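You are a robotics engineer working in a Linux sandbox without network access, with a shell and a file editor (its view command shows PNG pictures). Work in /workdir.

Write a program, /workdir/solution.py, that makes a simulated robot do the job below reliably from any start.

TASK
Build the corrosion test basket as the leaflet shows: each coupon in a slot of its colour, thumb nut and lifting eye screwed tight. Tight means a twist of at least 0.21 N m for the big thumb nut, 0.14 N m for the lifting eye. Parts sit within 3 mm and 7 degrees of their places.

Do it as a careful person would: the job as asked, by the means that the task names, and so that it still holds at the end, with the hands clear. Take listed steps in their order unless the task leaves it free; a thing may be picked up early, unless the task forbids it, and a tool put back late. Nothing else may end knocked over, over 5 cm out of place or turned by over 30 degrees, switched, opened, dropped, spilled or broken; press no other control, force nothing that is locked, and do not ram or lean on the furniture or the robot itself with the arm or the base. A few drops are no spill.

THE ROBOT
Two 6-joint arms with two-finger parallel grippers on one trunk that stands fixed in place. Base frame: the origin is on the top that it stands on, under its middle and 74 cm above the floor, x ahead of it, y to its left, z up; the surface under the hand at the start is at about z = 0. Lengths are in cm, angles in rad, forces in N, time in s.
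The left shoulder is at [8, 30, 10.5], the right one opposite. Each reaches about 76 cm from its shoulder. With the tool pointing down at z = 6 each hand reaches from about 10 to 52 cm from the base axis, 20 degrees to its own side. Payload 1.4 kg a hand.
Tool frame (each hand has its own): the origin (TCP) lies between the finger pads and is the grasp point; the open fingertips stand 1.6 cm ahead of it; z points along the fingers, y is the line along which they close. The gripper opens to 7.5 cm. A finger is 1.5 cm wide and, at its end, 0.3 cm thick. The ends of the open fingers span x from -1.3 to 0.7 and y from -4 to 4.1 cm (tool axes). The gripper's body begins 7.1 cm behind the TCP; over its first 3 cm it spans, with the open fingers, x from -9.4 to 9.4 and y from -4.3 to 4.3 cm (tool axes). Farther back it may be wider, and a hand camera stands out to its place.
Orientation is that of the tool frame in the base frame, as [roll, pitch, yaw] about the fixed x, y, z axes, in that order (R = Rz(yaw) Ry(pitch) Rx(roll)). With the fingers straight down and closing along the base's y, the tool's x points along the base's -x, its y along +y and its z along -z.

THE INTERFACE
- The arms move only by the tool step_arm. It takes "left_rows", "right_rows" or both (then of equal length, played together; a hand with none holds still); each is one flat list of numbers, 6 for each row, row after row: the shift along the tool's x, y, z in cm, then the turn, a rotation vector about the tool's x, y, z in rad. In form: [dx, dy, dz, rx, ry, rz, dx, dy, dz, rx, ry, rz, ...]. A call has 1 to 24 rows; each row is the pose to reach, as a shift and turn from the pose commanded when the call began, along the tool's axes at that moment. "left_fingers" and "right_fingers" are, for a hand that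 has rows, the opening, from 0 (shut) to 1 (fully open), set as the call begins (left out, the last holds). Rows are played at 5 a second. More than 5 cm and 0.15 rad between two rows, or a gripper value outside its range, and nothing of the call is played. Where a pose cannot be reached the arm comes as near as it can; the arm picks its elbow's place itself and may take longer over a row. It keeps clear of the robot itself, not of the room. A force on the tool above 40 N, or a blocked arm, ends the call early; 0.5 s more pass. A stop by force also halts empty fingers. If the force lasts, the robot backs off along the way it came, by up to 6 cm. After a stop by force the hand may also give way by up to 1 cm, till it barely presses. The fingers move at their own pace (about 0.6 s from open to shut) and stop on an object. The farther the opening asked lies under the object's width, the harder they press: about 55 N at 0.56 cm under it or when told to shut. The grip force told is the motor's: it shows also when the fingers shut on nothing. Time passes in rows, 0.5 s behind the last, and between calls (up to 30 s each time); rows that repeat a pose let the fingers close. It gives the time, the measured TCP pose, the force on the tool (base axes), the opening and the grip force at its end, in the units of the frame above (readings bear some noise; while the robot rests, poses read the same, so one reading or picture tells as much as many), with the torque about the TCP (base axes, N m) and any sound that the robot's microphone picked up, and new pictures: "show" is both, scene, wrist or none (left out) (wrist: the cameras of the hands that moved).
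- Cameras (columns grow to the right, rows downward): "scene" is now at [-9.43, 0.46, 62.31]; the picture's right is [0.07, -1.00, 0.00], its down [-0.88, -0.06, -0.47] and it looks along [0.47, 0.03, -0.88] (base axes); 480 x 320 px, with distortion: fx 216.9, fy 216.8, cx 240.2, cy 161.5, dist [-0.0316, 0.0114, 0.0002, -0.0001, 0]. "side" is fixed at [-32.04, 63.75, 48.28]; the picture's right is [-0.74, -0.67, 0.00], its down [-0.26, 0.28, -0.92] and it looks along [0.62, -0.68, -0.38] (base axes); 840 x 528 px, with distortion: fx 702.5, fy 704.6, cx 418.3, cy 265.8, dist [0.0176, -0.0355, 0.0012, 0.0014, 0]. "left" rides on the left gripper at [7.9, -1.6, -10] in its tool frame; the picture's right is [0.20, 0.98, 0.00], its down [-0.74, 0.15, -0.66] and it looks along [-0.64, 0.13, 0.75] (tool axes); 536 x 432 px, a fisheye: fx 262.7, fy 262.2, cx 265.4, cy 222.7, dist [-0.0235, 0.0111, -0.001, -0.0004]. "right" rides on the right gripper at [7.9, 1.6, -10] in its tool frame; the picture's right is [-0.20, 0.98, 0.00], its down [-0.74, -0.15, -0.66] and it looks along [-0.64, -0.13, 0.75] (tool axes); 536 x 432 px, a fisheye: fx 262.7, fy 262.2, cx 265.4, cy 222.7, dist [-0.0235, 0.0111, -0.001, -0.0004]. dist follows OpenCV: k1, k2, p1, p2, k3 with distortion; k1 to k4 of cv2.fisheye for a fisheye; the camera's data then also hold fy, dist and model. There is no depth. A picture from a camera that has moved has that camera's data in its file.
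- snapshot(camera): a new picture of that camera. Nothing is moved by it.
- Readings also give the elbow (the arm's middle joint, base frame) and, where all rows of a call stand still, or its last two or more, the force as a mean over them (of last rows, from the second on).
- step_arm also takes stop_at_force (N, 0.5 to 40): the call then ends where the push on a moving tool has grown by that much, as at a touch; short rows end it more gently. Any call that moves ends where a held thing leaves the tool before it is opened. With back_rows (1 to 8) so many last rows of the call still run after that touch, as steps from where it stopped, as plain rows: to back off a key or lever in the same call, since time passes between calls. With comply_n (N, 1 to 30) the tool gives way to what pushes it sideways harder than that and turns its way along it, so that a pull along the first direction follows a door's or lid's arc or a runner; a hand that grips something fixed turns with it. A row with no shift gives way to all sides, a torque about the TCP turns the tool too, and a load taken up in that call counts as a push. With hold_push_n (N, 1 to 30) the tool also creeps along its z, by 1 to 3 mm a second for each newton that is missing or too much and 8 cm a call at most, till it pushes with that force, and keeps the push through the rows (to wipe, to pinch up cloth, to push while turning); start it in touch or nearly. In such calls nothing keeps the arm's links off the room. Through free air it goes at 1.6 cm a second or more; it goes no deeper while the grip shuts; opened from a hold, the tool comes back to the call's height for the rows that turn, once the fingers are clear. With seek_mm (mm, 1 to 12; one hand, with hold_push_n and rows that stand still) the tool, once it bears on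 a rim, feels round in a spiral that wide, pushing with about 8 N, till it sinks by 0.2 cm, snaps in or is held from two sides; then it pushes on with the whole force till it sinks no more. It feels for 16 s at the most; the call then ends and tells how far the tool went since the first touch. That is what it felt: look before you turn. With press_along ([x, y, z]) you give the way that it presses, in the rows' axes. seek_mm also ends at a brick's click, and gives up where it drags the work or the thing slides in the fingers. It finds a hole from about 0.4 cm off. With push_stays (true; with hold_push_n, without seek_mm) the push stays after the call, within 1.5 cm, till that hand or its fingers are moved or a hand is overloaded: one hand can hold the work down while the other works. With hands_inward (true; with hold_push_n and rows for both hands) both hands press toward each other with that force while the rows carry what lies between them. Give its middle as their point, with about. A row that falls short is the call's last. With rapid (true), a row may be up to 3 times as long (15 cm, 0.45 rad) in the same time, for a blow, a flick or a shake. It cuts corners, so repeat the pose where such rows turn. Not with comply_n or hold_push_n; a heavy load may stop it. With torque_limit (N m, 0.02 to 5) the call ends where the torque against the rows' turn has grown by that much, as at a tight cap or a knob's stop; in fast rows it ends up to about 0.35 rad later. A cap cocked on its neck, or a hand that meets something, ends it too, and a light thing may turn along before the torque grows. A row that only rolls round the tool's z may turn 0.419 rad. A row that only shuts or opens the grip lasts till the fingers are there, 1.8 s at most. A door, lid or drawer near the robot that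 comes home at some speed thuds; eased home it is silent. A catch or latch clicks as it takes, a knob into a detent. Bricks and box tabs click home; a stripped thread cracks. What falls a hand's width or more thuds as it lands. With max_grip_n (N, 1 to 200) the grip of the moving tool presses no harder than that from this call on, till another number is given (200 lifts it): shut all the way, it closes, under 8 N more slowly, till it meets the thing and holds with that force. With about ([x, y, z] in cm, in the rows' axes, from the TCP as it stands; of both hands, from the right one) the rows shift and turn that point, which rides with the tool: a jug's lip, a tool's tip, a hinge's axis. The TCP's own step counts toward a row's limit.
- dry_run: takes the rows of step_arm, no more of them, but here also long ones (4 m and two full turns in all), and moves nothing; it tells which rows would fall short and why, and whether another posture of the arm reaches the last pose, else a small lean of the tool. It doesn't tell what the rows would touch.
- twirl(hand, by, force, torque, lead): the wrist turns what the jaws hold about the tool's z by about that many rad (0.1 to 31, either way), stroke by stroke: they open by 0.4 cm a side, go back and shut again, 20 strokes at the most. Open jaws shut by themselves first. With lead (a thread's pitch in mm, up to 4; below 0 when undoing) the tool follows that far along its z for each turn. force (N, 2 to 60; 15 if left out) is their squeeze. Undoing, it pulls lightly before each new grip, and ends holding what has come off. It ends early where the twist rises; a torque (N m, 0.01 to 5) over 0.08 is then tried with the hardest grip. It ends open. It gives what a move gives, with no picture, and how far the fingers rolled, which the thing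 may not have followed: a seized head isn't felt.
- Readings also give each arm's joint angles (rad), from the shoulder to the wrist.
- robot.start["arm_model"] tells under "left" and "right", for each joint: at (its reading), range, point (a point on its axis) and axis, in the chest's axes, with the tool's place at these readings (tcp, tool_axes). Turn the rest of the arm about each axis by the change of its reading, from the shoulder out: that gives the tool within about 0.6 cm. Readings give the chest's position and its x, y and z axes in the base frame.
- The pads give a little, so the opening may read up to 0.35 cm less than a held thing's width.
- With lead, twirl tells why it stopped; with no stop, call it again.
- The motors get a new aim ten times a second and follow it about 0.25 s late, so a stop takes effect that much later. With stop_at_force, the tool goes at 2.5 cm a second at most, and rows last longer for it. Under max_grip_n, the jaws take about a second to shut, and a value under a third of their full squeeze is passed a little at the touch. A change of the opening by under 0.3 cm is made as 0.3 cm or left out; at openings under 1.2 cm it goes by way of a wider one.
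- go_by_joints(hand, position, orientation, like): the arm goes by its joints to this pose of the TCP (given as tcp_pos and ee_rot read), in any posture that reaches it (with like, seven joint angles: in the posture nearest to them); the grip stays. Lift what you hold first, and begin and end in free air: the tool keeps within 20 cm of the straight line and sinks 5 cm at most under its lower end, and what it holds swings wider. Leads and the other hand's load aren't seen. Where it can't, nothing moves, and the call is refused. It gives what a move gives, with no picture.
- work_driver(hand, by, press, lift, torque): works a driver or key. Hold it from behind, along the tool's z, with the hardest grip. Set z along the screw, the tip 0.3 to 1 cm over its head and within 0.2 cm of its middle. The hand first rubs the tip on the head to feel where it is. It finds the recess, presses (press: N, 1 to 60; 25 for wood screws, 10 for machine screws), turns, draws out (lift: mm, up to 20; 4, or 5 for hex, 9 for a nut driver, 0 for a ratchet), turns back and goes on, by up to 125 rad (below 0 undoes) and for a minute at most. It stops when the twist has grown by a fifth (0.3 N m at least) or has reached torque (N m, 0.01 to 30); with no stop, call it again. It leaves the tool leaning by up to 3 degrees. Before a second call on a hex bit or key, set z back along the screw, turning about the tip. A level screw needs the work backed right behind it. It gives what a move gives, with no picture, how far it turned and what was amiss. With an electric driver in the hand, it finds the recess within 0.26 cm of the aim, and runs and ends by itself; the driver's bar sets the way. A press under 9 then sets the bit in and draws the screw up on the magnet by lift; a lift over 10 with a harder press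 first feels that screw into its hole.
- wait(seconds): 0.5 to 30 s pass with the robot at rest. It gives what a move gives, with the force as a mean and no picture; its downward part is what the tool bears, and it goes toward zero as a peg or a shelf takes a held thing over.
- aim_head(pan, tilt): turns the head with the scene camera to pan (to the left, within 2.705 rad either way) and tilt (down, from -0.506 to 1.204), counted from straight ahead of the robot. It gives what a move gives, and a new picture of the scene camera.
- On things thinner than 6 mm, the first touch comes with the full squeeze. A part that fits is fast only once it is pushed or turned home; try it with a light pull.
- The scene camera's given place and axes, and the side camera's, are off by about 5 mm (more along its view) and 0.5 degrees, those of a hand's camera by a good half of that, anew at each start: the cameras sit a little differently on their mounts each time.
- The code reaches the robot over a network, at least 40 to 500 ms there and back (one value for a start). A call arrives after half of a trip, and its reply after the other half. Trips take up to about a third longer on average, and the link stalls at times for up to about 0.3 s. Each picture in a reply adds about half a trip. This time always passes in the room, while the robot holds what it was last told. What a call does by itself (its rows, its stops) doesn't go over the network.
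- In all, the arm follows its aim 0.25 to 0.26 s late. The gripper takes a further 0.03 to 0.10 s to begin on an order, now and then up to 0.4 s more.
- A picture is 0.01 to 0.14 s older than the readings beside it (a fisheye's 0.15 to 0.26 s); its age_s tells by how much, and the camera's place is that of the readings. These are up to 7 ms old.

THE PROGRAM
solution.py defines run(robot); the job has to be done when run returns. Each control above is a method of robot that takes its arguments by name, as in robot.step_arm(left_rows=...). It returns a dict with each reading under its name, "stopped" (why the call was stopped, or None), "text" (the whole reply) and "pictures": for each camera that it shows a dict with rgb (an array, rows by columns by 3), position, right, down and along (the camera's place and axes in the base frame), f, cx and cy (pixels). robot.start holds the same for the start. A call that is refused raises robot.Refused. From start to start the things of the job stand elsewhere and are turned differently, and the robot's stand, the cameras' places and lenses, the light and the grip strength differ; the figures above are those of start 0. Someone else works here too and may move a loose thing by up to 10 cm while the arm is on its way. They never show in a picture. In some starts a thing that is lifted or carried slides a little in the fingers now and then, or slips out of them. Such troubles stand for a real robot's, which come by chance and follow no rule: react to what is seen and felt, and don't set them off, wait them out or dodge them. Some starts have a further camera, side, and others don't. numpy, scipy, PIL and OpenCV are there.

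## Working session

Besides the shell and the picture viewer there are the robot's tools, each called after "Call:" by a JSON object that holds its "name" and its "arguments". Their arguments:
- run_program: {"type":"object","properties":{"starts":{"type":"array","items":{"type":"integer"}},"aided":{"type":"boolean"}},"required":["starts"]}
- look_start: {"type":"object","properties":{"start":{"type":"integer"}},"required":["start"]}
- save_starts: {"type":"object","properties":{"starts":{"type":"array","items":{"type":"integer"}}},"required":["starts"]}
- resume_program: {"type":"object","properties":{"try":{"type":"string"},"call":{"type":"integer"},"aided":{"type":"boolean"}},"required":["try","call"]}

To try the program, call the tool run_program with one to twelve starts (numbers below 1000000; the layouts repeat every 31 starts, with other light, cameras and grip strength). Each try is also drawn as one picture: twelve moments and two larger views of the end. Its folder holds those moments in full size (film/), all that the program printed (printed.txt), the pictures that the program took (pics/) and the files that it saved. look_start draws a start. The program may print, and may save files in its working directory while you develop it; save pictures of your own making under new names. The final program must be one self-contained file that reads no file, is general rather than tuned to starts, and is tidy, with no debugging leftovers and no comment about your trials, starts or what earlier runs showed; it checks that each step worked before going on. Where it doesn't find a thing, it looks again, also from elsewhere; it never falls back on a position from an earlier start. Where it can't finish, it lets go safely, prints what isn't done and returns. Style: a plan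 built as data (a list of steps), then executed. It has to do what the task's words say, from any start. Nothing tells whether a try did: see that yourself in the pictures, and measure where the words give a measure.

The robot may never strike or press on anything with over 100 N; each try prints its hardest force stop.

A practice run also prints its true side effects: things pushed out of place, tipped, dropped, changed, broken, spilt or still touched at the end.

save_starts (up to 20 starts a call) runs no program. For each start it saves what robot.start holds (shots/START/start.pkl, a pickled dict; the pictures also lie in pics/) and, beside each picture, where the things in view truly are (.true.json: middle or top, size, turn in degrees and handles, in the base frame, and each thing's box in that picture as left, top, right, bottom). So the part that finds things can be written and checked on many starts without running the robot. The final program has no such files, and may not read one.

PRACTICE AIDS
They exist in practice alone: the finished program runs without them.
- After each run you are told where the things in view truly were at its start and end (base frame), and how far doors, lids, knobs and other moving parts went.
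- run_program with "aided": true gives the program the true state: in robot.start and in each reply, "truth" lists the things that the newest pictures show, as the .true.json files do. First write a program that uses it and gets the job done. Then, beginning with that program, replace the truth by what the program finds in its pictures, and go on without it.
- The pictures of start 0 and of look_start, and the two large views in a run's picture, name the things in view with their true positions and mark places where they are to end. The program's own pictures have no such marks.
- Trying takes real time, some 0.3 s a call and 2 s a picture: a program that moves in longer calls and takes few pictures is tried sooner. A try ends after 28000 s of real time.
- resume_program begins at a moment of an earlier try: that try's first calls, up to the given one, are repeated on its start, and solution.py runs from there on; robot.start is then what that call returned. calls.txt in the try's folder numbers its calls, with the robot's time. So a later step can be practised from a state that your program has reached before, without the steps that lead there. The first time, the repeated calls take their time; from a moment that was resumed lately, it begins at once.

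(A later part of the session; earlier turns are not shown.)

```bash
cd /workdir; cat src/f_arm.py src/g_bench.py src/b_kin.py
```

```text
# ---------------------------------------------------------------- calibration and motion

class Trouble(Exception):
    """A step did not work out."""


class Calibration:
    """A Kalman filter over both arms' errors and the places of the large things that their cameras see.

    An arm has six joint offsets, three joint compliances and six errors of its camera's mount."""

    ARM_SPREAD = np.r_[[1.5 * DEG] * 6, 0.1 * DEG, 0.15 * DEG, 0.6 * DEG, 0.16, 0.16, 0.32, [0.004] * 3]
    ARM_MEAN = np.r_[[0] * 6, 0.08 * DEG, 0.1 * DEG, 0.7 * DEG, [0] * 6]
    PLAY = np.diag(np.square([0.09, 0.09, 0.07, 0.003, 0.003, 0.003]))
    LANDMARKS = ("foot", "carrier", "keeper", "rack")

    def __init__(self):
        self.slots = {"left": np.arange(15), "right": np.arange(15, 30)}
        self.slots.update({name: 30 + 3 * i + np.arange(3) for i, name in enumerate(self.LANDMARKS)})
        self.state = np.r_[self.ARM_MEAN, self.ARM_MEAN, np.zeros(12)]
        self.covariance = np.diag(np.r_[self.ARM_SPREAD, self.ARM_SPREAD, np.ones(12)] ** 2)

    def joint_errors(self, side, q, state=None):
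        x = (self.state if state is None else state)[self.slots[side]]
        return x[:6] + (x[6:9] * gravity_torques(q)) @ np.eye(6)[1:4]

    def mount_error(self, side, state=None):
        x = (self.state if state is None else state)[self.slots[side]]
        return pose(x[9:12], x[12:])

    def landmark(self, name, state=None):
        x, y, yaw = (self.state if state is None else state)[self.slots[name]]
        return at(x, y, 0, yaw)

    def put(self, name, T, spread=(1.0, 1.0, 0.3)):
        """Starts afresh with a landmark that is new or has moved."""
        slot = self.slots[name]
        self.state[slot] = T[0, 3], T[1, 3], yaw_of(T)
        self.covariance[slot, :] = self.covariance[:, slot] = 0
        self.covariance[slot, slot] = np.square(spread)

    def jacobian(self, predict, slots):
        back, J = inv(predict(self.state)), np.zeros((6, len(self.state)))
        for i in slots:
            J[:, i] = twist(back @ predict(self.state + 1e-5 * (np.arange(len(self.state)) == i))) / 1e-5
        return J

    def update(self, predict, slots, seen, information, noise, gate=60.0):
        """Takes in that the pose predict(state) was seen; False, and no change, where the two cannot agree."""
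        noise = np.linalg.inv(information + 1e-3 * np.eye(6)) + noise
        before = self.state
        for _ in range(2):
            J = self.jacobian(predict, slots)
            surprise = twist(inv(predict(self.state)) @ seen) + J @ (self.state - before)
            expected = J @ self.covariance @ J.T + noise
            gain = self.covariance @ J.T @ np.linalg.inv(expected)
            self.state = before + gain @ surprise
        if surprise @ np.linalg.solve(expected, surprise) > gate:
            self.state = before
            return False
        self.covariance = self.covariance - gain @ expected @ gain.T
        return True


class Arm:
    """One arm. Poses given to it and told by it are true ones: the calibration is applied here."""

    FRICTION = np.array([5, 9, 10, 10, 9, 6]) * 1e-3
    DITHER = np.array([5, 10, -12, 12, 10, 8]) * 1e-3
    STIFFNESS = np.array([80, 80, 80, 10, 10, 10])
    OPEN = 7.5

    def __init__(self, robot, side, calibration):
        self.robot, self.side, self.calibration = robot, side, calibration
        self.take_in(robot.start)
        self.mount = inv(forward(side, self.read)) @ View(robot.start["pictures"][side]).pose
        self.aim, self.aim_known = self.read, False
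        self.droop, self.load, self.parked = np.zeros(6), 0.0, False
        self.handle, self.shunned = None, []

    def take_in(self, reply):
        T = np.eye(4)
        T[:3, :3] = Rotation.from_euler("xyz", reply[self.side + "_ee_rot"]).as_matrix()
        T[:3, 3] = reply[self.side + "_tcp_pos"]
        self.read = inverse(self.side, T)
        self.gap = reply[self.side + "_finger_gap"]
        self.force = np.array(reply[self.side + "_ft_force"])
        self.torque = np.array(reply[self.side + "_wrist_torque"])

    @property
    def joints(self):
        return self.read + self.calibration.joint_errors(self.side, self.read)

    @property
    def pose(self):
        return forward(self.side, self.joints)

    def camera(self, state=None):
        q = self.read + self.calibration.joint_errors(self.side, self.read, state)
        return forward(self.side, q) @ self.mount @ self.calibration.mount_error(self.side, state)

    def look(self):
        view = View(self.robot.snapshot(camera=self.side)["pictures"][self.side])
        view.pose = self.camera()
        return view

    def reading_for(self, q):
        return q - self.calibration.joint_errors(self.side, q)

    def slack(self, T):
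        """How far the joints stay inside their limits at tool pose T, or a stack of poses.

        It is below zero out of reach, and next to none near a posture that the arm has failed to get to."""
        q = self.reading_for(inverse(self.side, T))
        slack = np.minimum(q - JOINT_LOW, JOINT_HIGH - q).min(-1)
        for other in self.shunned:
            slack = np.minimum(slack, np.maximum(np.linalg.norm((q - other) * JOINT_LEVERS, axis=-1) / 10 - 0.5, 0.01))
        return slack

    def solve(self, T):
        if self.slack(T) < -0.02:
            raise Trouble(f"the {self.side} arm cannot reach a pose")
        return inverse(self.side, T)

    def rows_to(self, start, end, turn):
        """Joint angles from start to end, in steps that are short enough for a row each."""
        rows = np.array([start, end])
        while True:
            poses = forward(self.side, rows)
            steps = np.array([twist(inv(A) @ B) for A, B in zip(poses, poses[1:])])
            if (np.linalg.norm(steps.reshape(-1, 2, 3), axis=2) < [4.5, turn]).all():
                return list(rows[1:])
            rows = np.linspace(start, end, len(rows) + 1)

    def play(self, commands, opening=None, **options):
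        """Sends joint commands as rows."""
        commands = np.r_[[self.aim], np.clip(commands, JOINT_LOW + 0.002, JOINT_HIGH - 0.002)]
        turn = 0.4 if options.get("rapid") else 0.135
        rows = [row for start, end in zip(commands, commands[1:]) for row in self.rows_to(start, end, turn)]
        if opening is not None:
            options[self.side + "_fingers"] = float(np.clip(opening / self.OPEN, 0, 1))
        for first in range(0, len(rows), 24):
            chunk, back = rows[first:first + 24], inv(forward(self.side, self.aim))
            flat = [float(x) for T in forward(self.side, chunk) for x in twist(back @ T)]
            try:
                reply = self.robot.step_arm(**{self.side + "_rows": flat}, **options)
            except self.robot.Refused as refusal:
                raise Trouble(f"a move of the {self.side} arm was refused: {refusal}") from refusal
            self.take_in(reply)
            self.aim = chunk[-1]
            if reply["stopped"] or "out of reach" in reply["text"]:
                self.shunned += [] if reply["stopped"] else [commands[-1]]
                self.aim, self.aim_known = self.read, False
                raise Trouble(f"the {self.side} arm was stopped: {reply['stopped'] or 'out of reach'}")

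    def command_for(self, path):
        """The joint commands under which the arm, with what it carries, rests at these true joint angles."""
        path = np.atleast_2d(path)
        heights = forward(self.side, (path[:, None] + 1e-4 * np.eye(7, 6)).reshape(-1, 6))[:, 2, 3].reshape(-1, 7)
        sag = self.load * (heights[:, :6] - heights[:, 6:]) / 1e-4 / 100 / self.STIFFNESS
        return self.reading_for(path) + sag + self.droop

    def follow(self, path, **options):
        """Goes through true joint angles, leading each joint by what its friction holds back."""
        wanted = self.command_for(path)
        led = wanted + self.FRICTION * np.clip(np.diff(np.r_[[self.joints], path], axis=0) / 0.001, -1, 1)
        self.play(np.r_[led, led[-1:], wanted[-1:]], **options)

    def straight(self, T, start=None, pace=1.5, **options):
        """Moves the tool along a straight line, pace cm a row."""
        start = self.pose if start is None else start
        step = twist(inv(start) @ T)
        count = int(max(norm(step[:3]) / pace, norm(step[3:]) / (0.05 * pace))) + 1
        self.follow([self.solve(between(start, T, (i + 1) / count)) for i in range(count)], **options)

    def miss(self, T, point):
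        """How far a point that rides with the tool is from where tool pose T would have it."""
        return apply(self.pose, point) - apply(T, point)

    def settle(self, T, point=AXIS, within=0.12, tries=2):
        """Shakes the joints out of their friction, ever less, until the point is where tool pose T has it."""
        wanted = self.solve(T)
        for attempt in range(tries + (not self.aim_known)):
            askew = norm(twist(inv(T) @ self.pose)[3:])
            if self.aim_known and norm(self.miss(T, point) * [1, 1, 0.5]) < within and askew < 0.2 * within:
                return
            shakes = [size * (-1) ** i * self.DITHER for i, size in enumerate(np.linspace(2.4, 0.6, 7))] + [0]
            self.play([self.command_for(wanted)[0] + shake for shake in shakes])
            if self.aim_known:
                self.droop = np.clip(self.droop + 0.6 * (wanted - self.joints), -0.04, 0.04)
            else:
                self.aim, self.aim_known, self.droop = self.read, True, np.zeros(6)

    def twisting(self):
        """The clockwise torque that the hand exerts: the mean of the reading and of what the roll joint's lag tells."""
        return (self.torque[2] + (self.read[5] - self.aim[5] - self.FRICTION[5]) * self.STIFFNESS[5]) / 2

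    def fingers(self, opening, force=200, rows=3):
        self.play([self.aim] * rows, opening, max_grip_n=force)


# ---------------------------------------------------------------- what is on the bench

RACK_SEATS = {
    **{f"coupon {i + 1}": ("coupon", at(4.2 * i - 10.5, 3.0, 0.4, PI / 2)) for i in range(6)},
    **{f"guard rod {i + 1}": ("guard", at(2.1 + 4.2 * i, -3.2, 0.4)) for i in range(3)},
    "washer": ("washer", at(-10.5, -3.2, 2.8)),
}
BENCH_TOP, MAST = (*cylinder(200, -5, 0), 0), (*cylinder(3.2, 0, 60, -1.0), 0)
# The bases of the mast and of the arms.
BASES = [(*cylinder(5.4, 0, 5.5), 0), (*cylinder(4.4, 0, 12), 0)] + [
    row for x, y, _ in SHOULDERS.values() for row in ((*cylinder(5.0, 0, 15, x, y), 0), (x, y, 3.7, 10.1, 0, 0, 0.4, 0))]
# What stands on the bench besides the parts is low; farther ahead stand leaflets, which are taller and lean back.
CLUTTER_HEIGHT, LEAFLETS_FROM, LEAFLET_HEIGHT, LEAFLET_LEAN = 17.0, 42.0, 30.0, 0.4
PARKED = np.array([1.5, 0.0, 1.35, 1.3, 0, 0])
MARGINS = (3.0, 2.2, 1.2, 0.7, 0.3)


class Bench:
    """The arms, the things as last seen, and ways to move among them."""

    def __init__(self, robot):
        self.robot = robot
        self.calibration = Calibration()
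        self.arms = {side: Arm(robot, side, self.calibration) for side in SHOULDERS}
        self.things = {}
        self.clutter = np.full(MAP.shape[:2], 99.0)
        self.random = np.random.default_rng(0)

    def add(self, name, T):
        """Notes a thing that rests on the bench, roughly in the pose T."""
        thing = self.things[name] = self.things.get(name) or Thing(name, name, T)
        thing.local, thing.bearer, thing.sighted = T, None, False
        thing.posture = inv(at(*thing.middle[:2], 0, yaw_of(T))) @ T
        if name in Calibration.LANDMARKS:
            self.calibration.put(name, T)
        if name == "rack" and "washer" not in self.things:
            self.things.update({part: Thing(part, kind, seat, thing) for part, (kind, seat) in RACK_SEATS.items()})
        return thing

    def borne_by(self, bearer):
        return [thing for thing in self.things.values() if thing.bearer is bearer]

    def held(self):
        return next((thing for thing in self.things.values() if thing.held), None)

    def family(self, thing):
        return [thing] + [member for child in self.borne_by(thing) for member in self.family(child)]

    def load_of(self, arm):
        return [member for held in self.borne_by(arm) for member in self.family(held)]

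    def obstacles(self, arm=None, but=()):
        """The blocks that are in the way, with the parked arm if they are asked for the other one."""
        standing = [thing for thing in self.things.values() if thing not in but and thing.root.bearer is None]
        parked = [(*cylinder(7.5, 0, 42, x, y), 0) for side, (x, y, _) in SHOULDERS.items() if arm and side != arm.side]
        return np.array([BENCH_TOP, MAST] + BASES + parked + [row for thing in standing for row in thing.blocks()])

    def balls(self, arm, gap):
        """The hand and what it holds as balls in the tool's axes."""
        balls = [hand_balls(arm.side, gap)]
        for thing in self.load_of(arm):
            own = thing.balls()
            balls.append(np.c_[apply(inv(arm.pose) @ thing.pose, own[:, :3]), own[:, 3]])
        return np.concatenate(balls)

    def room(self, poses, balls, blocks):
        """For each pose, how far each ball stays from the blocks and the clutter."""
        points = balls[:, :3] @ np.swapaxes(poses[:, :3, :3], 1, 2) + poses[:, None, :3, 3]
        low, high = points.min((0, 1)) - 5, points.max((0, 1)) + 5
        size = blocks[:, 2:5].sum(1)[:, None]
        near = ((blocks[:, :2] + size > low[:2]) & (blocks[:, :2] - size < high[:2])).all(1) & (blocks[:, 6] > low[2])
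        x, y, z = np.moveaxis(points, -1, 0)
        footing = np.stack([np.clip(LEAFLETS_FROM, x - LEAFLET_LEAN * np.abs(z), x), y], -1)
        above = z - np.where(x > LEAFLETS_FROM, LEAFLET_HEIGHT, CLUTTER_HEIGHT)
        free = np.hypot(self.clutter[cells_of(footing)], np.maximum(above, 0))
        if near.any():
            free = np.minimum(free, distances(points.astype(np.float32), blocks[near].astype(np.float32)).min(2))
        return free - balls[:, 3]

    def route(self, arm, goal, gap, margin):
        """Joint angles to pass on the way to the tool pose goal: straight there, or by way of places higher up.

        The way keeps the margin from everything, except near its ends. None if there is no such way."""
        balls, blocks = self.balls(arm, gap), self.obstacles(arm)
        first, last = arm.joints, arm.solve(goal)
        ends = forward(arm.side, [first, last])
        room = self.room(ends, balls, blocks)

        def free(a, b):
            count = int(norm((b - a) * JOINT_LEVERS) / 1.0) + 2
            poses = forward(arm.side, np.linspace(a, b, count))
            away = np.linalg.norm(poses[:, None, :3, 3] - ends[:, :3, 3], axis=2)
            needed = np.minimum(margin, (np.minimum(room, 1.0).min(1) - 0.2 + 0.09 * margin * away).min(1))
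            return all((self.room(poses[i::4], balls, blocks).min(1) >= needed[i::4]).all() for i in range(min(4, count)))

        def above(T, q, rise):
            for lean in (0, 10, 20, 30, 45, 60):
                raised = moved(T, rise * UP)
                raised[:3, :3] = pose(rotvec=polar(lean * DEG, q[0] - PI / 2))[:3, :3] @ T[:3, :3]
                if arm.slack(raised) > 0.05:
                    return [inverse(arm.side, raised)]
            return []

        def anywhere(q):
            turn = q[0] + self.random.normal(0, 0.3)
            place = SHOULDERS[arm.side] + polar(self.random.uniform(18, 42), turn, self.random.uniform(4, 20))
            T = tool(place, turn + self.random.uniform(-1, 1), self.random.uniform(0.3, 0.9))
            return [inverse(arm.side, T)] if arm.slack(T) > 0.05 else []

        if free(first, last):
            return [last]
        outs, ins = [first], [last]
        for rise in (2, 4, 7, 11, 16, 22) + (None,) * 60:
            for near, far, T in ((outs, ins, ends[0]), (ins, outs, ends[1])):
                for q in above(T, near[0], rise) if rise else anywhere(near[0]):
                    parent = next((way for way in near if free(way[-6:], q)), None)
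                    if parent is None:
                        continue
                    near.append(np.r_[parent, q])
                    for other in far:
                        if free(q, other[-6:]):
                            a, b = (near[-1], other) if near is outs else (other, near[-1])
                            return list(a.reshape(-1, 6)[1:]) + list(b.reshape(-1, 6)[::-1])
        return None

    def go(self, arm, goal, opening=None):
        """Brings the tool to the pose goal, clear of everything, with the other arm out of the way."""
        for other in self.arms.values():
            if other is not arm:
                self.park(other)
        self.travel(arm, goal, opening)

    def travel(self, arm, goal, opening=None, widest=2.2):
        routes = (self.route(arm, goal, max(arm.gap, opening or 0), margin) for margin in MARGINS if margin <= widest)
        route, path, last = next(filter(None, routes), None), [], arm.joints
        if route is None:
            arm.shunned.append(arm.reading_for(arm.solve(goal)))
            raise Trouble(f"the {arm.side} arm finds no free way")
        for q in route:
            count = int(norm((q - last) * JOINT_LEVERS) / (3.0 if arm.load > 8 else 5.5)) + 2
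            path += list(last + np.outer(0.5 - 0.5 * np.cos(np.arange(1, count + 1) * PI / count), q - last))
            last = q
        arm.parked = False
        arm.follow(np.array(path), opening=opening)

    def approach(self, arm, goal):
        """A short move, in a straight line if nothing is in the way."""
        start = arm.pose
        poses = np.array([between(start, goal, share) for share in np.linspace(0, 1, 12)])
        if arm.slack(poses).min() > 0 and self.room(poses, self.balls(arm, arm.gap), self.obstacles(arm)).min() > 0.1:
            if norm(goal[:3, 3] - start[:3, 3]) > 1.5:
                arm.straight(goal)
        else:
            self.travel(arm, goal, widest=1.2)

    def withdraw(self, arm, T, rise):
        """Takes the open fingers off what they held at the tool pose T: upward, or backward where there is more room."""
        balls, blocks, options = self.balls(arm, arm.gap), self.obstacles(arm), []
        for way in (UP, UP - T[:3, 2], -T[:3, 2], -T[:3, 2] * [1, 1, 0] + 0.01 * UP):
            poses = np.array([moved(T, way / norm(way) * far) for far in np.linspace(0.3, rise, 8)])
            poses = poses[np.cumprod(arm.slack(poses) > 0) > 0]
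            if len(poses):
                room = self.room(poses, balls, blocks).min(1)
                options.append((min(room.min(), 0.25) * 10 + min(room[-1], 1.0) + len(poses) / 8 - 0.05 * len(options), poses[-1]))
        if options:
            arm.straight(max(options, key=lambda option: option[0])[1], T, pace=0.8)

    def park(self, arm):
        if not arm.parked:
            self.travel(arm, forward(arm.side, PARKED * [1 if arm.side == "left" else -1, 1, 1, 1, 1, 1]), widest=3.0)
            arm.parked = True


# ---------------------------------------------------------------- the arms' build
# Joint angles here: turn, shoulder, elbow, wrist pitch, wrist swing, roll.

SHOULDERS = {"left": np.array([6.0, 30.0, 10.5]), "right": np.array([6.0, -30.0, 10.5])}
UPPER_ARM, FOREARM, FOREARM_BEND, WRIST = 26.4, np.hypot(24.5, 6.0), np.arctan2(6.0, 24.5), 7.4
WRIST_TO_TCP = np.array([4.4, 0.0, 16.63])
POINT_DOWN = np.diag([-1.0, 1.0, -1.0])
JOINT_LOW = np.array([-2.4, -1.0, 0.5, -1.536, -1.45, -2.059])
JOINT_HIGH = np.array([2.4, 2.0, 3.0, 1.536, 1.45, 2.059])
JOINT_LEVERS = np.array([45, 45, 40, 25, 20, 14])


def forward(side, q):
    """Tool pose of joint angles q, or a stack of poses of a stack of angles."""
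    turn, shoulder, elbow, wrist, swing, roll = np.asarray(q, float).T
    pitch = shoulder + elbow + wrist - PI
    fore = shoulder + elbow - FOREARM_BEND
    out = 2 + UPPER_ARM * np.sin(shoulder) + FOREARM * np.sin(fore) - WRIST * np.sin(pitch)
    up = UPPER_ARM * np.cos(shoulder) + FOREARM * np.cos(fore) - WRIST * np.cos(pitch)
    R = Rotation.from_euler("ZYX", np.stack([turn, pitch, swing], -1)).as_matrix()
    R = R @ Rotation.from_rotvec(roll[..., None] * UP).as_matrix() @ POINT_DOWN
    T = np.zeros(R.shape[:-2] + (4, 4))
    T[..., :3, :3], T[..., 3, 3] = R, 1
    T[..., :3, 3] = SHOULDERS[side] + np.stack([out * np.cos(turn), out * np.sin(turn), up], -1) + R @ WRIST_TO_TCP
    return T


def inverse(side, T):
    """Joint angles of a tool pose or a stack of them, limits aside. Beyond its length the arm is stretched out."""
    x, y, z = np.moveaxis(T[..., :3, 3] - T[..., :3, :3] @ WRIST_TO_TCP - SHOULDERS[side], -1, 0)
    turn = np.arctan2(y, x)
    M, c, s = T[..., :3, :3] @ POINT_DOWN, np.cos(turn)[..., None], np.sin(turn)[..., None]
    ahead, aside = c * M[..., 0, :] + s * M[..., 1, :], c * M[..., 1, :] - s * M[..., 0, :]
    pitch, roll = np.arctan2(ahead[..., 2], M[..., 2, 2]), np.arctan2(aside[..., 0], aside[..., 1])
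    swing = np.arcsin(np.clip(-aside[..., 2], -1, 1))
    out, up = np.hypot(x, y) - 2 + WRIST * np.sin(pitch), z + WRIST * np.cos(pitch)
    span = np.hypot(out, up)
    corner = lambda a, b, opposite: np.arccos(np.clip((a * a + b * b - opposite ** 2) / (2 * a * b), -1, 1))
    shoulder = np.arctan2(out, up) - corner(UPPER_ARM, span, FOREARM)
    elbow = PI + FOREARM_BEND - corner(UPPER_ARM, FOREARM, span)
    return np.stack([turn, shoulder, elbow, PI + pitch - shoulder - elbow, swing, roll], -1)


def heading(side, place):
    """The direction from a shoulder to a place."""
    return np.arctan2(place[1] - SHOULDERS[side][1], place[0] - SHOULDERS[side][0])


def gravity_torques(q):
    """Rough weight moments (N m) about the shoulder, the elbow and the wrist."""
    upper = UPPER_ARM * np.sin(q[..., 1])
    fore = FOREARM * np.sin(q[..., 1] + q[..., 2] - FOREARM_BEND)
    hand = 10 * np.sin(q[..., 1] + q[..., 2] + q[..., 3])
    return 0.098 * np.stack([3.2 * upper + 1.95 * fore + hand, 1.95 * fore + hand, hand], -1)


# One finger, with y counted from its pad: the outline that its camera sees, its convex pieces, and balls that fill it.
FINGER_OUTLINE = np.array([[0.647, 2.097, -4.467], [0.648, 0.753, -1.238], [0.654, 0.271, 1.449],
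                           [0.616, 0.02, 1.51], [-0.588, -0.033, 1.341], [-4.179, 0.164, -2.624]])
FINGER_KNEE = [(0.68, 0.05, -1.3), (0.68, 0.78, -1.3), (-3.1, 0.05, -1.3), (-3.1, 0.6, -1.3)]
FINGER_PIECES = [FINGER_KNEE + [(0.68, 0, 1.55), (-0.5, 0, 1.55), (0.68, 0.28, 1.55), (-0.5, 0.28, 1.55)],
                 FINGER_KNEE + [(0.9, 0.3, -7.2), (0.8, 2.9, -6), (0.9, 2.8, -7.2), (-9, 0.3, -6), (-9, 1.5, -6)]]
FINGER_BALLS = np.array(
    [(0.5, 0.14, 1.42, 0.18), (-0.3, 0.14, 1.42, 0.18), (0.4, 0.22, 0.7, 0.26), (-0.9, 0.22, 0.7, 0.24)]
    + [(x, 0.28, -0.1, 0.3) for x in (0.4, -0.6, -1.6)] + [(x, 0.38, -1.2, 0.4) for x in (0.3, -0.6, -1.6, -2.6)]
    + [(x, 0.6, -2.3, 0.6) for x in (0.1, -1.1, -2.3, -3.4)] + [(x, 0.9, -3.7, 0.85) for x in (-0.1, -1.7, -3.3, -4.8)]
    + [(x, 1.35, -5.6, 1.3) for x in (-0.5, -2.5, -4.5)] + [(x, 0.9, -5.5, 0.9) for x in (-6.4, -8, -9.6)])
# The rail, the motors, the camera's stalk and the camera of the right hand.
BODY_BALLS = np.array(
    [(x, y, -8.3, 1.25) for x in (-0.4, -2.6, -5.4, -8.2) for y in (-3.8, -1.9, 0, 1.9, 3.8)]
    + [(-4.4, 0, z, 3.3) for z in (-11.5, -14.5, -17.5)] + [(-4.4, 0, -22, 4.5)]
    + [(x, 0.6 + 0.12 * x, -12.4 + 0.12 * x, 0.7) for x in (-0.5, 1, 2.5, 4, 5.5)] + [(8.6, 1.75, -10.9, 1.9)])


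def finger_balls(gap):
    finger = FINGER_BALLS + [0, gap / 2, 0, 0]
    return np.r_[finger, finger * [1, -1, 1, 1]]


def hand_balls(side, gap):
    return np.r_[finger_balls(gap), BODY_BALLS * [1, 1 if side == "right" else -1, 1, 1]]
```

```bash
cd /workdir; cat src/i_sight.py; cat tools/L.sh tools/S.sh
```

```text
# ---------------------------------------------------------------- seeing

OUTLOOKS = [("right", 45, -14), ("left", 22, -15), ("left", 45, 14), ("right", 22, 15)]


class Eyes:
    """Finds things in the pictures and keeps the bench's notes up to date."""

    def __init__(self, bench):
        self.bench = bench

    def survey(self, arm=None):
        """The colours in a new picture of the head's camera, or of an open hand's."""
        survey = Survey(arm.look() if arm else View(self.bench.robot.snapshot(camera="scene")["pictures"]["scene"]))
        survey.explain(BASES)
        if arm:
            for way in (1, -1):
                outline = [(x, way * y, z) for y in (3.4, 6.2) for x, z in ((1, 2), (-1, 2), (1, -7), (-10, -7))]
                survey.cover(apply(arm.pose, outline))
            survey.colours[int(0.6 * len(survey.colours)):] = Survey.NAMES.index("known")
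        return survey

    def outlooks(self):
        """Surveys of the bench: from the head, then from the hands where they are empty."""
        bench = self.bench
        for arm in bench.arms.values():
            bench.park(arm)
        bench.robot.aim_head(pan=0.0, tilt=1.1)
        yield self.survey()
        for side, x, y in OUTLOOKS:
            arm = bench.arms[side]
            if not bench.borne_by(arm):
                bench.go(arm, tool((x, y, 0), heading(side, (x, y)), 0.55) @ at(0, 0, -23), Arm.OPEN)
                yield self.survey(arm)

    def single_out(self, survey, thing, margin):
        """Leaves out of a survey what might be taken for this small part."""
        for other in self.bench.things.values():
            if other is not thing and COLOURS[other.kind]:
                survey.explain(other.blocks(), margin, COLOURS[thing.kind] - COLOURS[other.kind])
        survey.ignore_wide(thing.middle, 4.8)
        return survey

    def screens(self, arm, but):
        """The solids that may hide something from the arm's camera."""
        others = [thing for thing in self.bench.things.values() if thing not in but]
        return [solid_at(arm.pose, solid) for solid in hand_solids(arm.gap)] \
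            + [solid for thing in others for solid in thing.solids(thing.pose)]

    @staticmethod
    def model(frame, shown, members=()):
        """The edges of the shown things in the axes of frame; each of the members may hide them."""
        poses = {thing: inv(frame) @ thing.pose for thing in [*shown, *members]}
        solids = {thing: thing.solids(poses[thing]) for thing in members}

        def edges(eye):
            rows = []
            for thing in shown:
                own = placed(poses[thing], thing.edges(apply(inv(poses[thing]), eye)))
                others = [solid for other in members if other is not thing for solid in solids[other]]
                rows.append(own[~hidden(eye, own[:, :3] + 0.12 * UP, others, 0.08)])
            return np.concatenate(rows)
        return edges

    def find_mount(self, arm, view):
        """Finds the camera's place on the hand from the outline of the open fingers."""
        calibration, edges = self.bench.calibration, finger_edges(arm.gap)
        predict = lambda state: inv(arm.mount @ calibration.mount_error(arm.side, state))
        found = fit(view, lambda eye: edges, view.pose @ predict(None), [0.3] * 3 + [0.004] * 3, (), (9, 7, 5, 3, 2, 1.5, 1.5))
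        noise = np.diag(np.square([0.02, 0.01, 0.03, 0.003, 0.003, 0.003]))
        return found.share > 0.7 and calibration.update(predict, calibration.slots[arm.side][9:],
                                                        inv(view.pose) @ found.pose, found.information, noise)

    def spread(self, arm, T, slots=(), landmark=None):
        """How far something at T, or a landmark, may seem to lie off, by what the calibration does not know."""
        calibration = self.bench.calibration
        predict = lambda state: inv(arm.camera(state)) @ (calibration.landmark(landmark, state) if landmark else T)
        J = calibration.jacobian(predict, np.r_[calibration.slots[arm.side], slots].astype(int))
        return np.sqrt(np.diag(J @ calibration.covariance @ J.T + 4 * calibration.PLAY))

    def sight(self, arm, view, thing, in_passing=False):
        """Fits a landmark with what it bears, and lets the calibration learn from it."""
        calibration, name, family = self.bench.calibration, thing.name, self.bench.family(thing)
        shown = [member for member in family if name == "rack" or member.kind in Calibration.LANDMARKS]
        model, screens = self.model(thing.pose, shown, family), self.screens(arm, family)
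        spread = self.spread(arm, None, calibration.slots[name], name)
        heights = np.array([0, -1, 1, -2, 2]) * max(spread[2], 0.2)
        guesses, span = [calibration.landmark(name) @ at(0, 0, z) for z in heights], max(2.5 * spread[:2].max(), 0.8)
        if in_passing and len(visible_edges(view, model, guesses[0], screens)) < 60:
            return False
        loose, step = np.maximum(spread, [0.5, 0.5, 0.25, 0, 0, 0.05]), max(0.12, span / 18)
        reaches = (3, 2, 1.5, 1.5) if spread[3:].max() < 0.012 else (8, 6, 5, 4, 3, 2, 1.5, 1.5)
        if not thing.sighted and name == "rack":
            guesses = [guess @ at(0, 0, 0, yaw * DEG + half) for guess in guesses for yaw in (-4, 0, 4) for half in (0, PI)]
        elif not thing.sighted:
            def round_edges(eye):
                edges = model(eye)
                return edges[np.abs(np.linalg.norm(edges[:, :2], axis=1) - 3.5) > 2.05]
            turn = 55 if len(family) > 1 else 180
            rough = fit(view, round_edges, search(view, round_edges, guesses, span, step, screens), loose, screens, reaches)
            guesses, span = [rough.pose @ at(0, 0, 0, yaw) for yaw in np.arange(-turn, turn, 2.5) * DEG], 0.0
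        found = fit(view, model, search(view, model, guesses, span, step, screens), loose, screens, reaches)
        if found.share < (0.75 if in_passing else 0.6) or found.count < 25 or (not thing.sighted and found.information[5, 5] < 1e4):
            return False
        seen = inv(view.pose) @ found.pose
        learn = lambda: calibration.update(lambda state: inv(arm.camera(state)) @ calibration.landmark(name, state),
                                           np.r_[calibration.slots[arm.side], calibration.slots[name]],
                                           seen, found.information / (4 if in_passing else 1), calibration.PLAY)
        if not (thing.sighted and learn()):
            if in_passing:
                return False
            calibration.put(name, found.pose, (2.0, 2.0, 0.3))
            if not learn():
                return False
        for landmark in self.bench.borne_by(None):
            if landmark.name in Calibration.LANDMARKS:
                landmark.local = calibration.landmark(landmark.name)
        view.pose = arm.camera()
        if not in_passing:
            thing.local, thing.sighted = view.pose @ seen, True
        return True

    def look(self, arm, but):
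        """A picture of the arm's camera; the calibration learns from the landmarks that it shows besides this thing."""
        view = arm.look()
        for thing in self.bench.borne_by(None):
            if thing.name in Calibration.LANDMARKS and thing.sighted and thing is not but.root \
                    and norm(thing.middle - view.pose[:3, 3]) < 38:
                self.sight(arm, view, thing, in_passing=True)
        return view

    def spot(self, arm, view, thing):
        """Fits a small part on the bench; a guard rod that lies, both ways round."""
        frame, screens, lying = thing.pose @ inv(thing.posture), self.screens(arm, [thing]), thing.lying
        frame, options = at(*frame[:2, 3], 0, yaw_of(frame)), []
        spread = [1, 1, self.spread(arm, frame)[2], 0.005, 0.005, 0.2 if lying else 0.01]
        yaws = np.arange(0, 360, 12) if thing.kind == "eye" and not thing.sighted else (0, -3, 3, -6, 6) if lying else (0,)
        guesses, two_ways = [frame @ at(0, 0, 0, yaw * DEG) for yaw in yaws], lying and thing.kind == "guard"
        for posture in [thing.posture, thing.posture @ end_for_end(thing.shape[-1][-1])][:1 + two_ways]:
            model = lambda eye: placed(posture, (lying_guard_edges if two_ways else thing.edges)(apply(inv(posture), eye)))
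            guess = search(view, model, guesses, 2.0 if thing.sighted else 3.5, 0.15, screens)
            options.append((fit(view, model, guess, spread, screens), posture))
        found, posture = max(options, key=lambda option: option[0].count)
        if found.share < {"guard": 0.4, "eye": 0.42}.get(thing.kind, 0.55) or found.count < 15:
            return False
        thing.local, thing.posture, thing.sighted = at(*found.pose[:3, 3], yaw_of(found.pose)) @ posture, posture, True
        return True

    def variants(self, frame, thing):
        """The thing's edges as they are lit on the bench, and, less to be trusted, against any background."""
        lit = self.model(frame, [thing])
        return (lit, 0.0), (lambda eye: np.maximum(lit(eye), [-np.inf] * 9 + [1]), 0.1)

    def refine(self, arm, view, thing):
        """Whether a part is seen where it is to sit on another; in the rack it has more play."""
        screens, spread = self.screens(arm, [thing]), [0.08, 0.08, 0.1, 0.02, 0.02, 0.05]
        yaws, least = (np.array([0, 15, -15, 30, 45]) * DEG, 0.35) if thing.kind == "eye" else ((0.0,), 0.48)
        for yaw in yaws:
            for model, doubt in self.variants(thing.pose, thing):
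                guess = thing.pose @ at(0, 0, 0, yaw)
                if thing.bearer.kind == "rack":
                    leaning = [guess @ pose(rotvec=(tilt * DEG, 0, 0)) for tilt in range(-8, 9, 2)]
                    guess = search(view, model, leaning, 0.4, 0.1, screens)
                found = fit(view, model, guess, spread, screens, (3, 2, 1.5, 1.5))
                if found.share - doubt > least and found.count >= 8:
                    return True
        return False

    def in_hand(self, arm, view, thing):
        """Fits a held part, which may have slid or swivelled between the fingers."""
        frame, screens = arm.pose @ pose(PAD), self.screens(arm, [thing])
        swivelled, options = [frame @ pose(rotvec=(0, angle * DEG, 0)) for angle in range(-15, 16, 3)], []
        sunk = [moved(frame, -depth * UP) for depth in np.arange(-0.2, 1.45, 0.05)]
        for model, handicap in self.variants(frame, thing):
            slid = search(view, model, swivelled, 0.9, 0.1, screens, frame[:3, [0, 2]].T)
            for guess, doubt in ((frame, 0.0), (search(view, model, sunk, 0.0, 1.0, screens), 0.05), (slid, 0.22)):
                found = fit(view, model, guess, [0.15, 0.05, 0.08, 0.01, 0.025, 0.015], screens, (4, 3, 2, 1.5, 1.5))
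                options.append((found.share * (found.count >= 8) - doubt - handicap, found.pose))
        share, T = max(options, key=lambda option: option[0])
        if share > 0.4:
            thing.local = inv(arm.pose) @ T @ inv(frame) @ thing.pose
        return share > 0.4

    def see(self, arm, view, thing):
        """Fits a thing wherever it is noted to be; False if it is not there."""
        if thing.bearer is arm:
            return self.in_hand(arm, view, thing)
        if thing.bearer is not None:
            return self.see(arm, view, thing.root) and self.refine(arm, view, thing)
        return self.sight(arm, view, thing) if thing.name in Calibration.LANDMARKS else self.spot(arm, view, thing)

    def tints(self, arm, view, thing):
        """Redness and greenness of the carrier's six slot marks or of the rack's six coupons; NaN for one out of sight."""
        if thing.kind == "carrier":
            marks = [(x, y, 1.82) for x in np.linspace(2.9, 4.3, 5) for y in (-0.56, 0.56)]
            patches = [(thing, apply(thing.pose @ at(0, 0, 0, i * PI / 3), marks)) for i in range(6)]
        else:
            face = [(x, 0, z) for x in (-0.5, 0, 0.5) for z in np.linspace(3.5, 6.5, 5)]
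            patches = [(part, apply(part.pose, face)) for part in self.bench.borne_by(thing) if part.kind == "coupon"]
        tints = np.full((6, 2), np.nan)
        for i, (part, points) in enumerate(patches):
            uv = view.project(points)
            clear = view.inside(uv) & ~hidden(view.pose[:3, 3], points, self.screens(arm, [part]), 0.1)
            if clear.sum() >= 3:
                red, green, blue = np.log(np.maximum(np.median(view.sample(uv[clear]), 0), 0) + 4)
                tints[i] = red - blue, green - blue
        return tints
#!/bin/bash
# L.sh run [from-line] [count]: compact log
f=$(ls -d /workdir/runs/*$1 | tail -1)/log.txt
sed -E 's/ +/ /g; s/\[ /[/g; s/ \]/]/g; s/=route \[\[.*\]\] (left|right) to/go \1/' $f | tail -n +${2:-1} | head -${3:-1000} | cut -c1-${W:-230}
#!/bin/bash
# S.sh run state-pattern [count]: log from the line that matches
W=${W:-200} /workdir/tools/L.sh $1 | awk -v p="$2" 'index($0,p){f=1} f' | grep -v "^\[[0-9. ]*\] \.*\(go \|look_at\|locate\|review\|fetch\)" | head -${3:-60}
```

```bash
cd /workdir; W=260 tools/L.sh 029_start80 | head -120 | tail -70
```

```text
[27 72.3] ..=see True right sleeve est [15.54 -6.44 0.03] yaw -0.0 tilt 0.0 TRUE [14.1, -6.9, 2.0] z0 0.0 yaw -74.0 tilt 0
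[27 72.3] STATE 27 2 stand foot
[27 72.3] stand <stand foot>
[27 72.3] .review
[28 72.3] .=station [grip(2.4 left w0.8 lean 20/20 to None),3.50] 
[28 72.3] .pick foot grip(2.4 left w0.8 lean 20/20 to None)
[28 72.3] ..go right [8.27 -61.97 24.86] lean 28
[30 89.8] ..go left [15.8 5.69 17.69] lean 20
[33 99.5] fit18 sight_foot share 0.88 n 113 moved [0.13 0.02 -0.07 0.06 -0.45 -0.62]
[33 99.5] ..=see True left foot est [15.8 5.3 0.05] yaw -147.3 tilt 0.1 TRUE [14.4, 4.9, 7.4] z0 0.0 yaw -147.0 tilt 0
[34 102.7] ..=settle None miss [0.01 0.08 -0.08] rot [-0.04 0.25 -0.19] droop [0 0 0 0 0 0]
[35 105.3] ..=settle None miss [0.02 -0.08 -0.11] rot [0.01 0.15 -0.02] droop [0 0 0 0 0 0]
[36 107.4] ..=fingers None tcp [15.88 5.55 12.12] lean 20 gap 0.78 F [-0.5 -0.5 -0.3] lag [2 -6 1 2 0 -1]
[37 109.7] .=pick None tcp [15.77 5.54 14.93] lean 20 gap 0.78 F [0.1 -0.1 -13.7] lag [0 -41 -48 -39 -4 1]
[37 109.7] .put_down foot
[37 109.7] ..go left [13.49 6.25 15.07] lean 20
[39 111.7] fit19 in_hand_foot share 0.87 n 90 moved [0.09 -0. 0.01 -0.32 -0.91 -0.34]
[39 111.7] fit20 in_hand_foot share 0.87 n 90 moved [0.11 -0. 0.05 -0.31 -0.9 -0.33]
[39 111.7] fit21 in_hand_foot share 0.87 n 90 moved [0.1 -0. 0.1 -0.32 -0.91 -0.34]
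[39 111.7] fit22 in_hand_foot share 0.91 n 93 moved [0.09 0. 0.01 -0.44 -0.87 -0.75]
[39 111.7] fit23 in_hand_foot share 0.91 n 93 moved [0.1 0. 0.06 -0.44 -0.87 -0.74]
[39 111.7] fit24 in_hand_foot share 0.91 n 93 moved [0.09 -0. 0.11 -0.44 -0.87 -0.74]
[39 111.7] ..=see True left foot est [13.36 5.82 2.92] yaw -131.5 tilt 0.8 inhand [3.8 0.03 11.5] TRUE [12.1, 5.6, 10.2] z0 2.7 yaw -132.0 tilt 1
[40 115.5] ..let_go foot
[42 118.2] ...=fingers None tcp [13.49 6.29 12.16] lean 18 gap 1.77 F [0.5 -0.1 0.] lag [4 -3 -2 -6 -9 0]
[43 120.9] ..locate foot
[43 120.9] ...look_at foot [left,right]
[43 120.9] ....go left [10.67 15.07 17.45] lean 30
[45 123.6] fit25 sight_foot share 0.82 n 94 moved [-0.01 0.06 -0.01 0.35 -0.32 0.15]
[45 123.6] fit26 sight_foot share 0.79 n 102 moved [0.03 0.05 -0.06 0.3 -0.15 0.96]
[45 123.6] ....=see True left foot est [13.84 6.24 -0.08] yaw -130.8 tilt 0.4 TRUE [12.1, 5.8, 7.4] z0 0.0 yaw -132.0 tilt 0
[45 123.6] STATE 45 3 fit carrier
[45 123.6] fit <fit carrier>
[45 123.6] .fetch <fit carrier>
[45 123.6] ..review
[46 123.6] ..pick carrier grip(2.0 left w2.4 lean -25/25 to foot)
[46 123.6] ...go left [24.04 29.86 6.45] lean 25
[49 132.5] fit27 sight_carrier share 1.00 n 175 moved [-0.01 0.01 0.08 0.25 -0.68 0.44]
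[49 132.5] ...=see True left carrier est [23.74 29.5 0.02] yaw 115.6 tilt 0.2 TRUE [22.4, 29.1, 1.8] z0 0.0 yaw 115.0 tilt 0
[52 140.3] ...=settle None miss [-0.01 -0.06 -0.03] rot [-0.08 0.1 0.22] droop [6 -4 -2 2 4 -1]
[53 142.4] ...=fingers None tcp [24.11 29.79 3.68] lean 25 gap 2.29 F [-0.2 -0.1 0.2] lag [6 -5 -2 1 4 -2]
[54 144.6] ..=pick None tcp [24.16 29.79 6.54] lean 25 gap 2.29 F [-0.4 -0.5 -4.] lag [6 -11 -9 51 -9 -1]
[54 144.6] .insert carrier 13.30 1.50
[54 144.6] ..take_aim carrier 13.30
[54 144.6] ...look_at foot [left]
[54 144.6] ....go left [15.76 15.7 12.49] lean 40
[57 152.0] fit28 sight_foot share 1.00 n 18 moved [0.17 -0.01 0.05 0.02 -0.11 0.]
[57 152.0] ....=see False left foot est [13.78 6.26 0.] yaw -131.4 tilt 0.0 TRUE [12.1, 5.8, 7.4] z0 0.0 yaw -132.0 tilt 0
[58 152.0] ....go left [6.6 12.69 12.49] lean 40
[60 158.5] fit29 sight_foot share 0.91 n 20 moved [-0.09 -0.29 0.26 -0.04 -0.33 -0.]
[60 158.5] ....=see False left foot est [13.78 6.26 0.] yaw -131.4 tilt 0.0 TRUE [12.1, 5.8, 7.4] z0 0.0 yaw -132.0 tilt 0
[61 158.5] ...locate foot
[61 158.5] ....look_at foot [left,right]
[61 158.5] .....go left [15.76 15.7 12.49] lean 40
[63 165.2] fit30 sight_foot share 1.00 n 16 moved [0.23 -0.06 0.04 0.03 -0.05 0.]
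[63 165.2] .....=see False left foot est [13.78 6.26 0.] yaw -131.4 tilt 0.0 TRUE [12.1, 5.8, 7.4] z0 0.0 yaw -132.0 tilt 0
[64 165.2] .....go left [8.27 61.97 24.86] lean 28
[66 176.6] .....go right [12.7 1.24 15.1] lean 20
[69 186.4] fit31 sight_rack share 0.88 n 97 moved [0.06 -0.01 0.14 0.27 -0.51 0.19]
[69 186.4] fit32 sight_foot share 0.81 n 105 moved [0.21 0.13 0.15 0.05 -0.3 0.74]
[69 186.4] .....=see True right foot est [13.66 6.14 0.13] yaw -130.8 tilt 0.3 TRUE [12.1, 5.8, 7.4] z0 0.0 yaw -132.0 tilt 0
[69 186.4] ...go left [13.28 6.43 19.59] lean 25
[71 196.9] ! step_arm None | left hand out of reach, approached as far as the arm can: row 16 (row 16: the arm would meet the other arm; short by 1.8 cm and 0.122 rad) / the left forearm leant on something, up to 5 N
[71 196.9] TROUBLE the left arm was stopped: out of reach
[71 196.9] recover <fit carrier>
[71 196.9] fit <fit carrier>
[71 196.9] .fetch <fit carrier>
[71 196.9] ..put_down carrier
[71 196.9] ...go right [8.27 -61.97 24.86] lean 28
[72 198.0] ! step_arm None | right hand out of reach, approached as far as the arm can: row 1 (row 1: the arm would meet the other arm; short by 0.9 cm and 0.017 rad)
```

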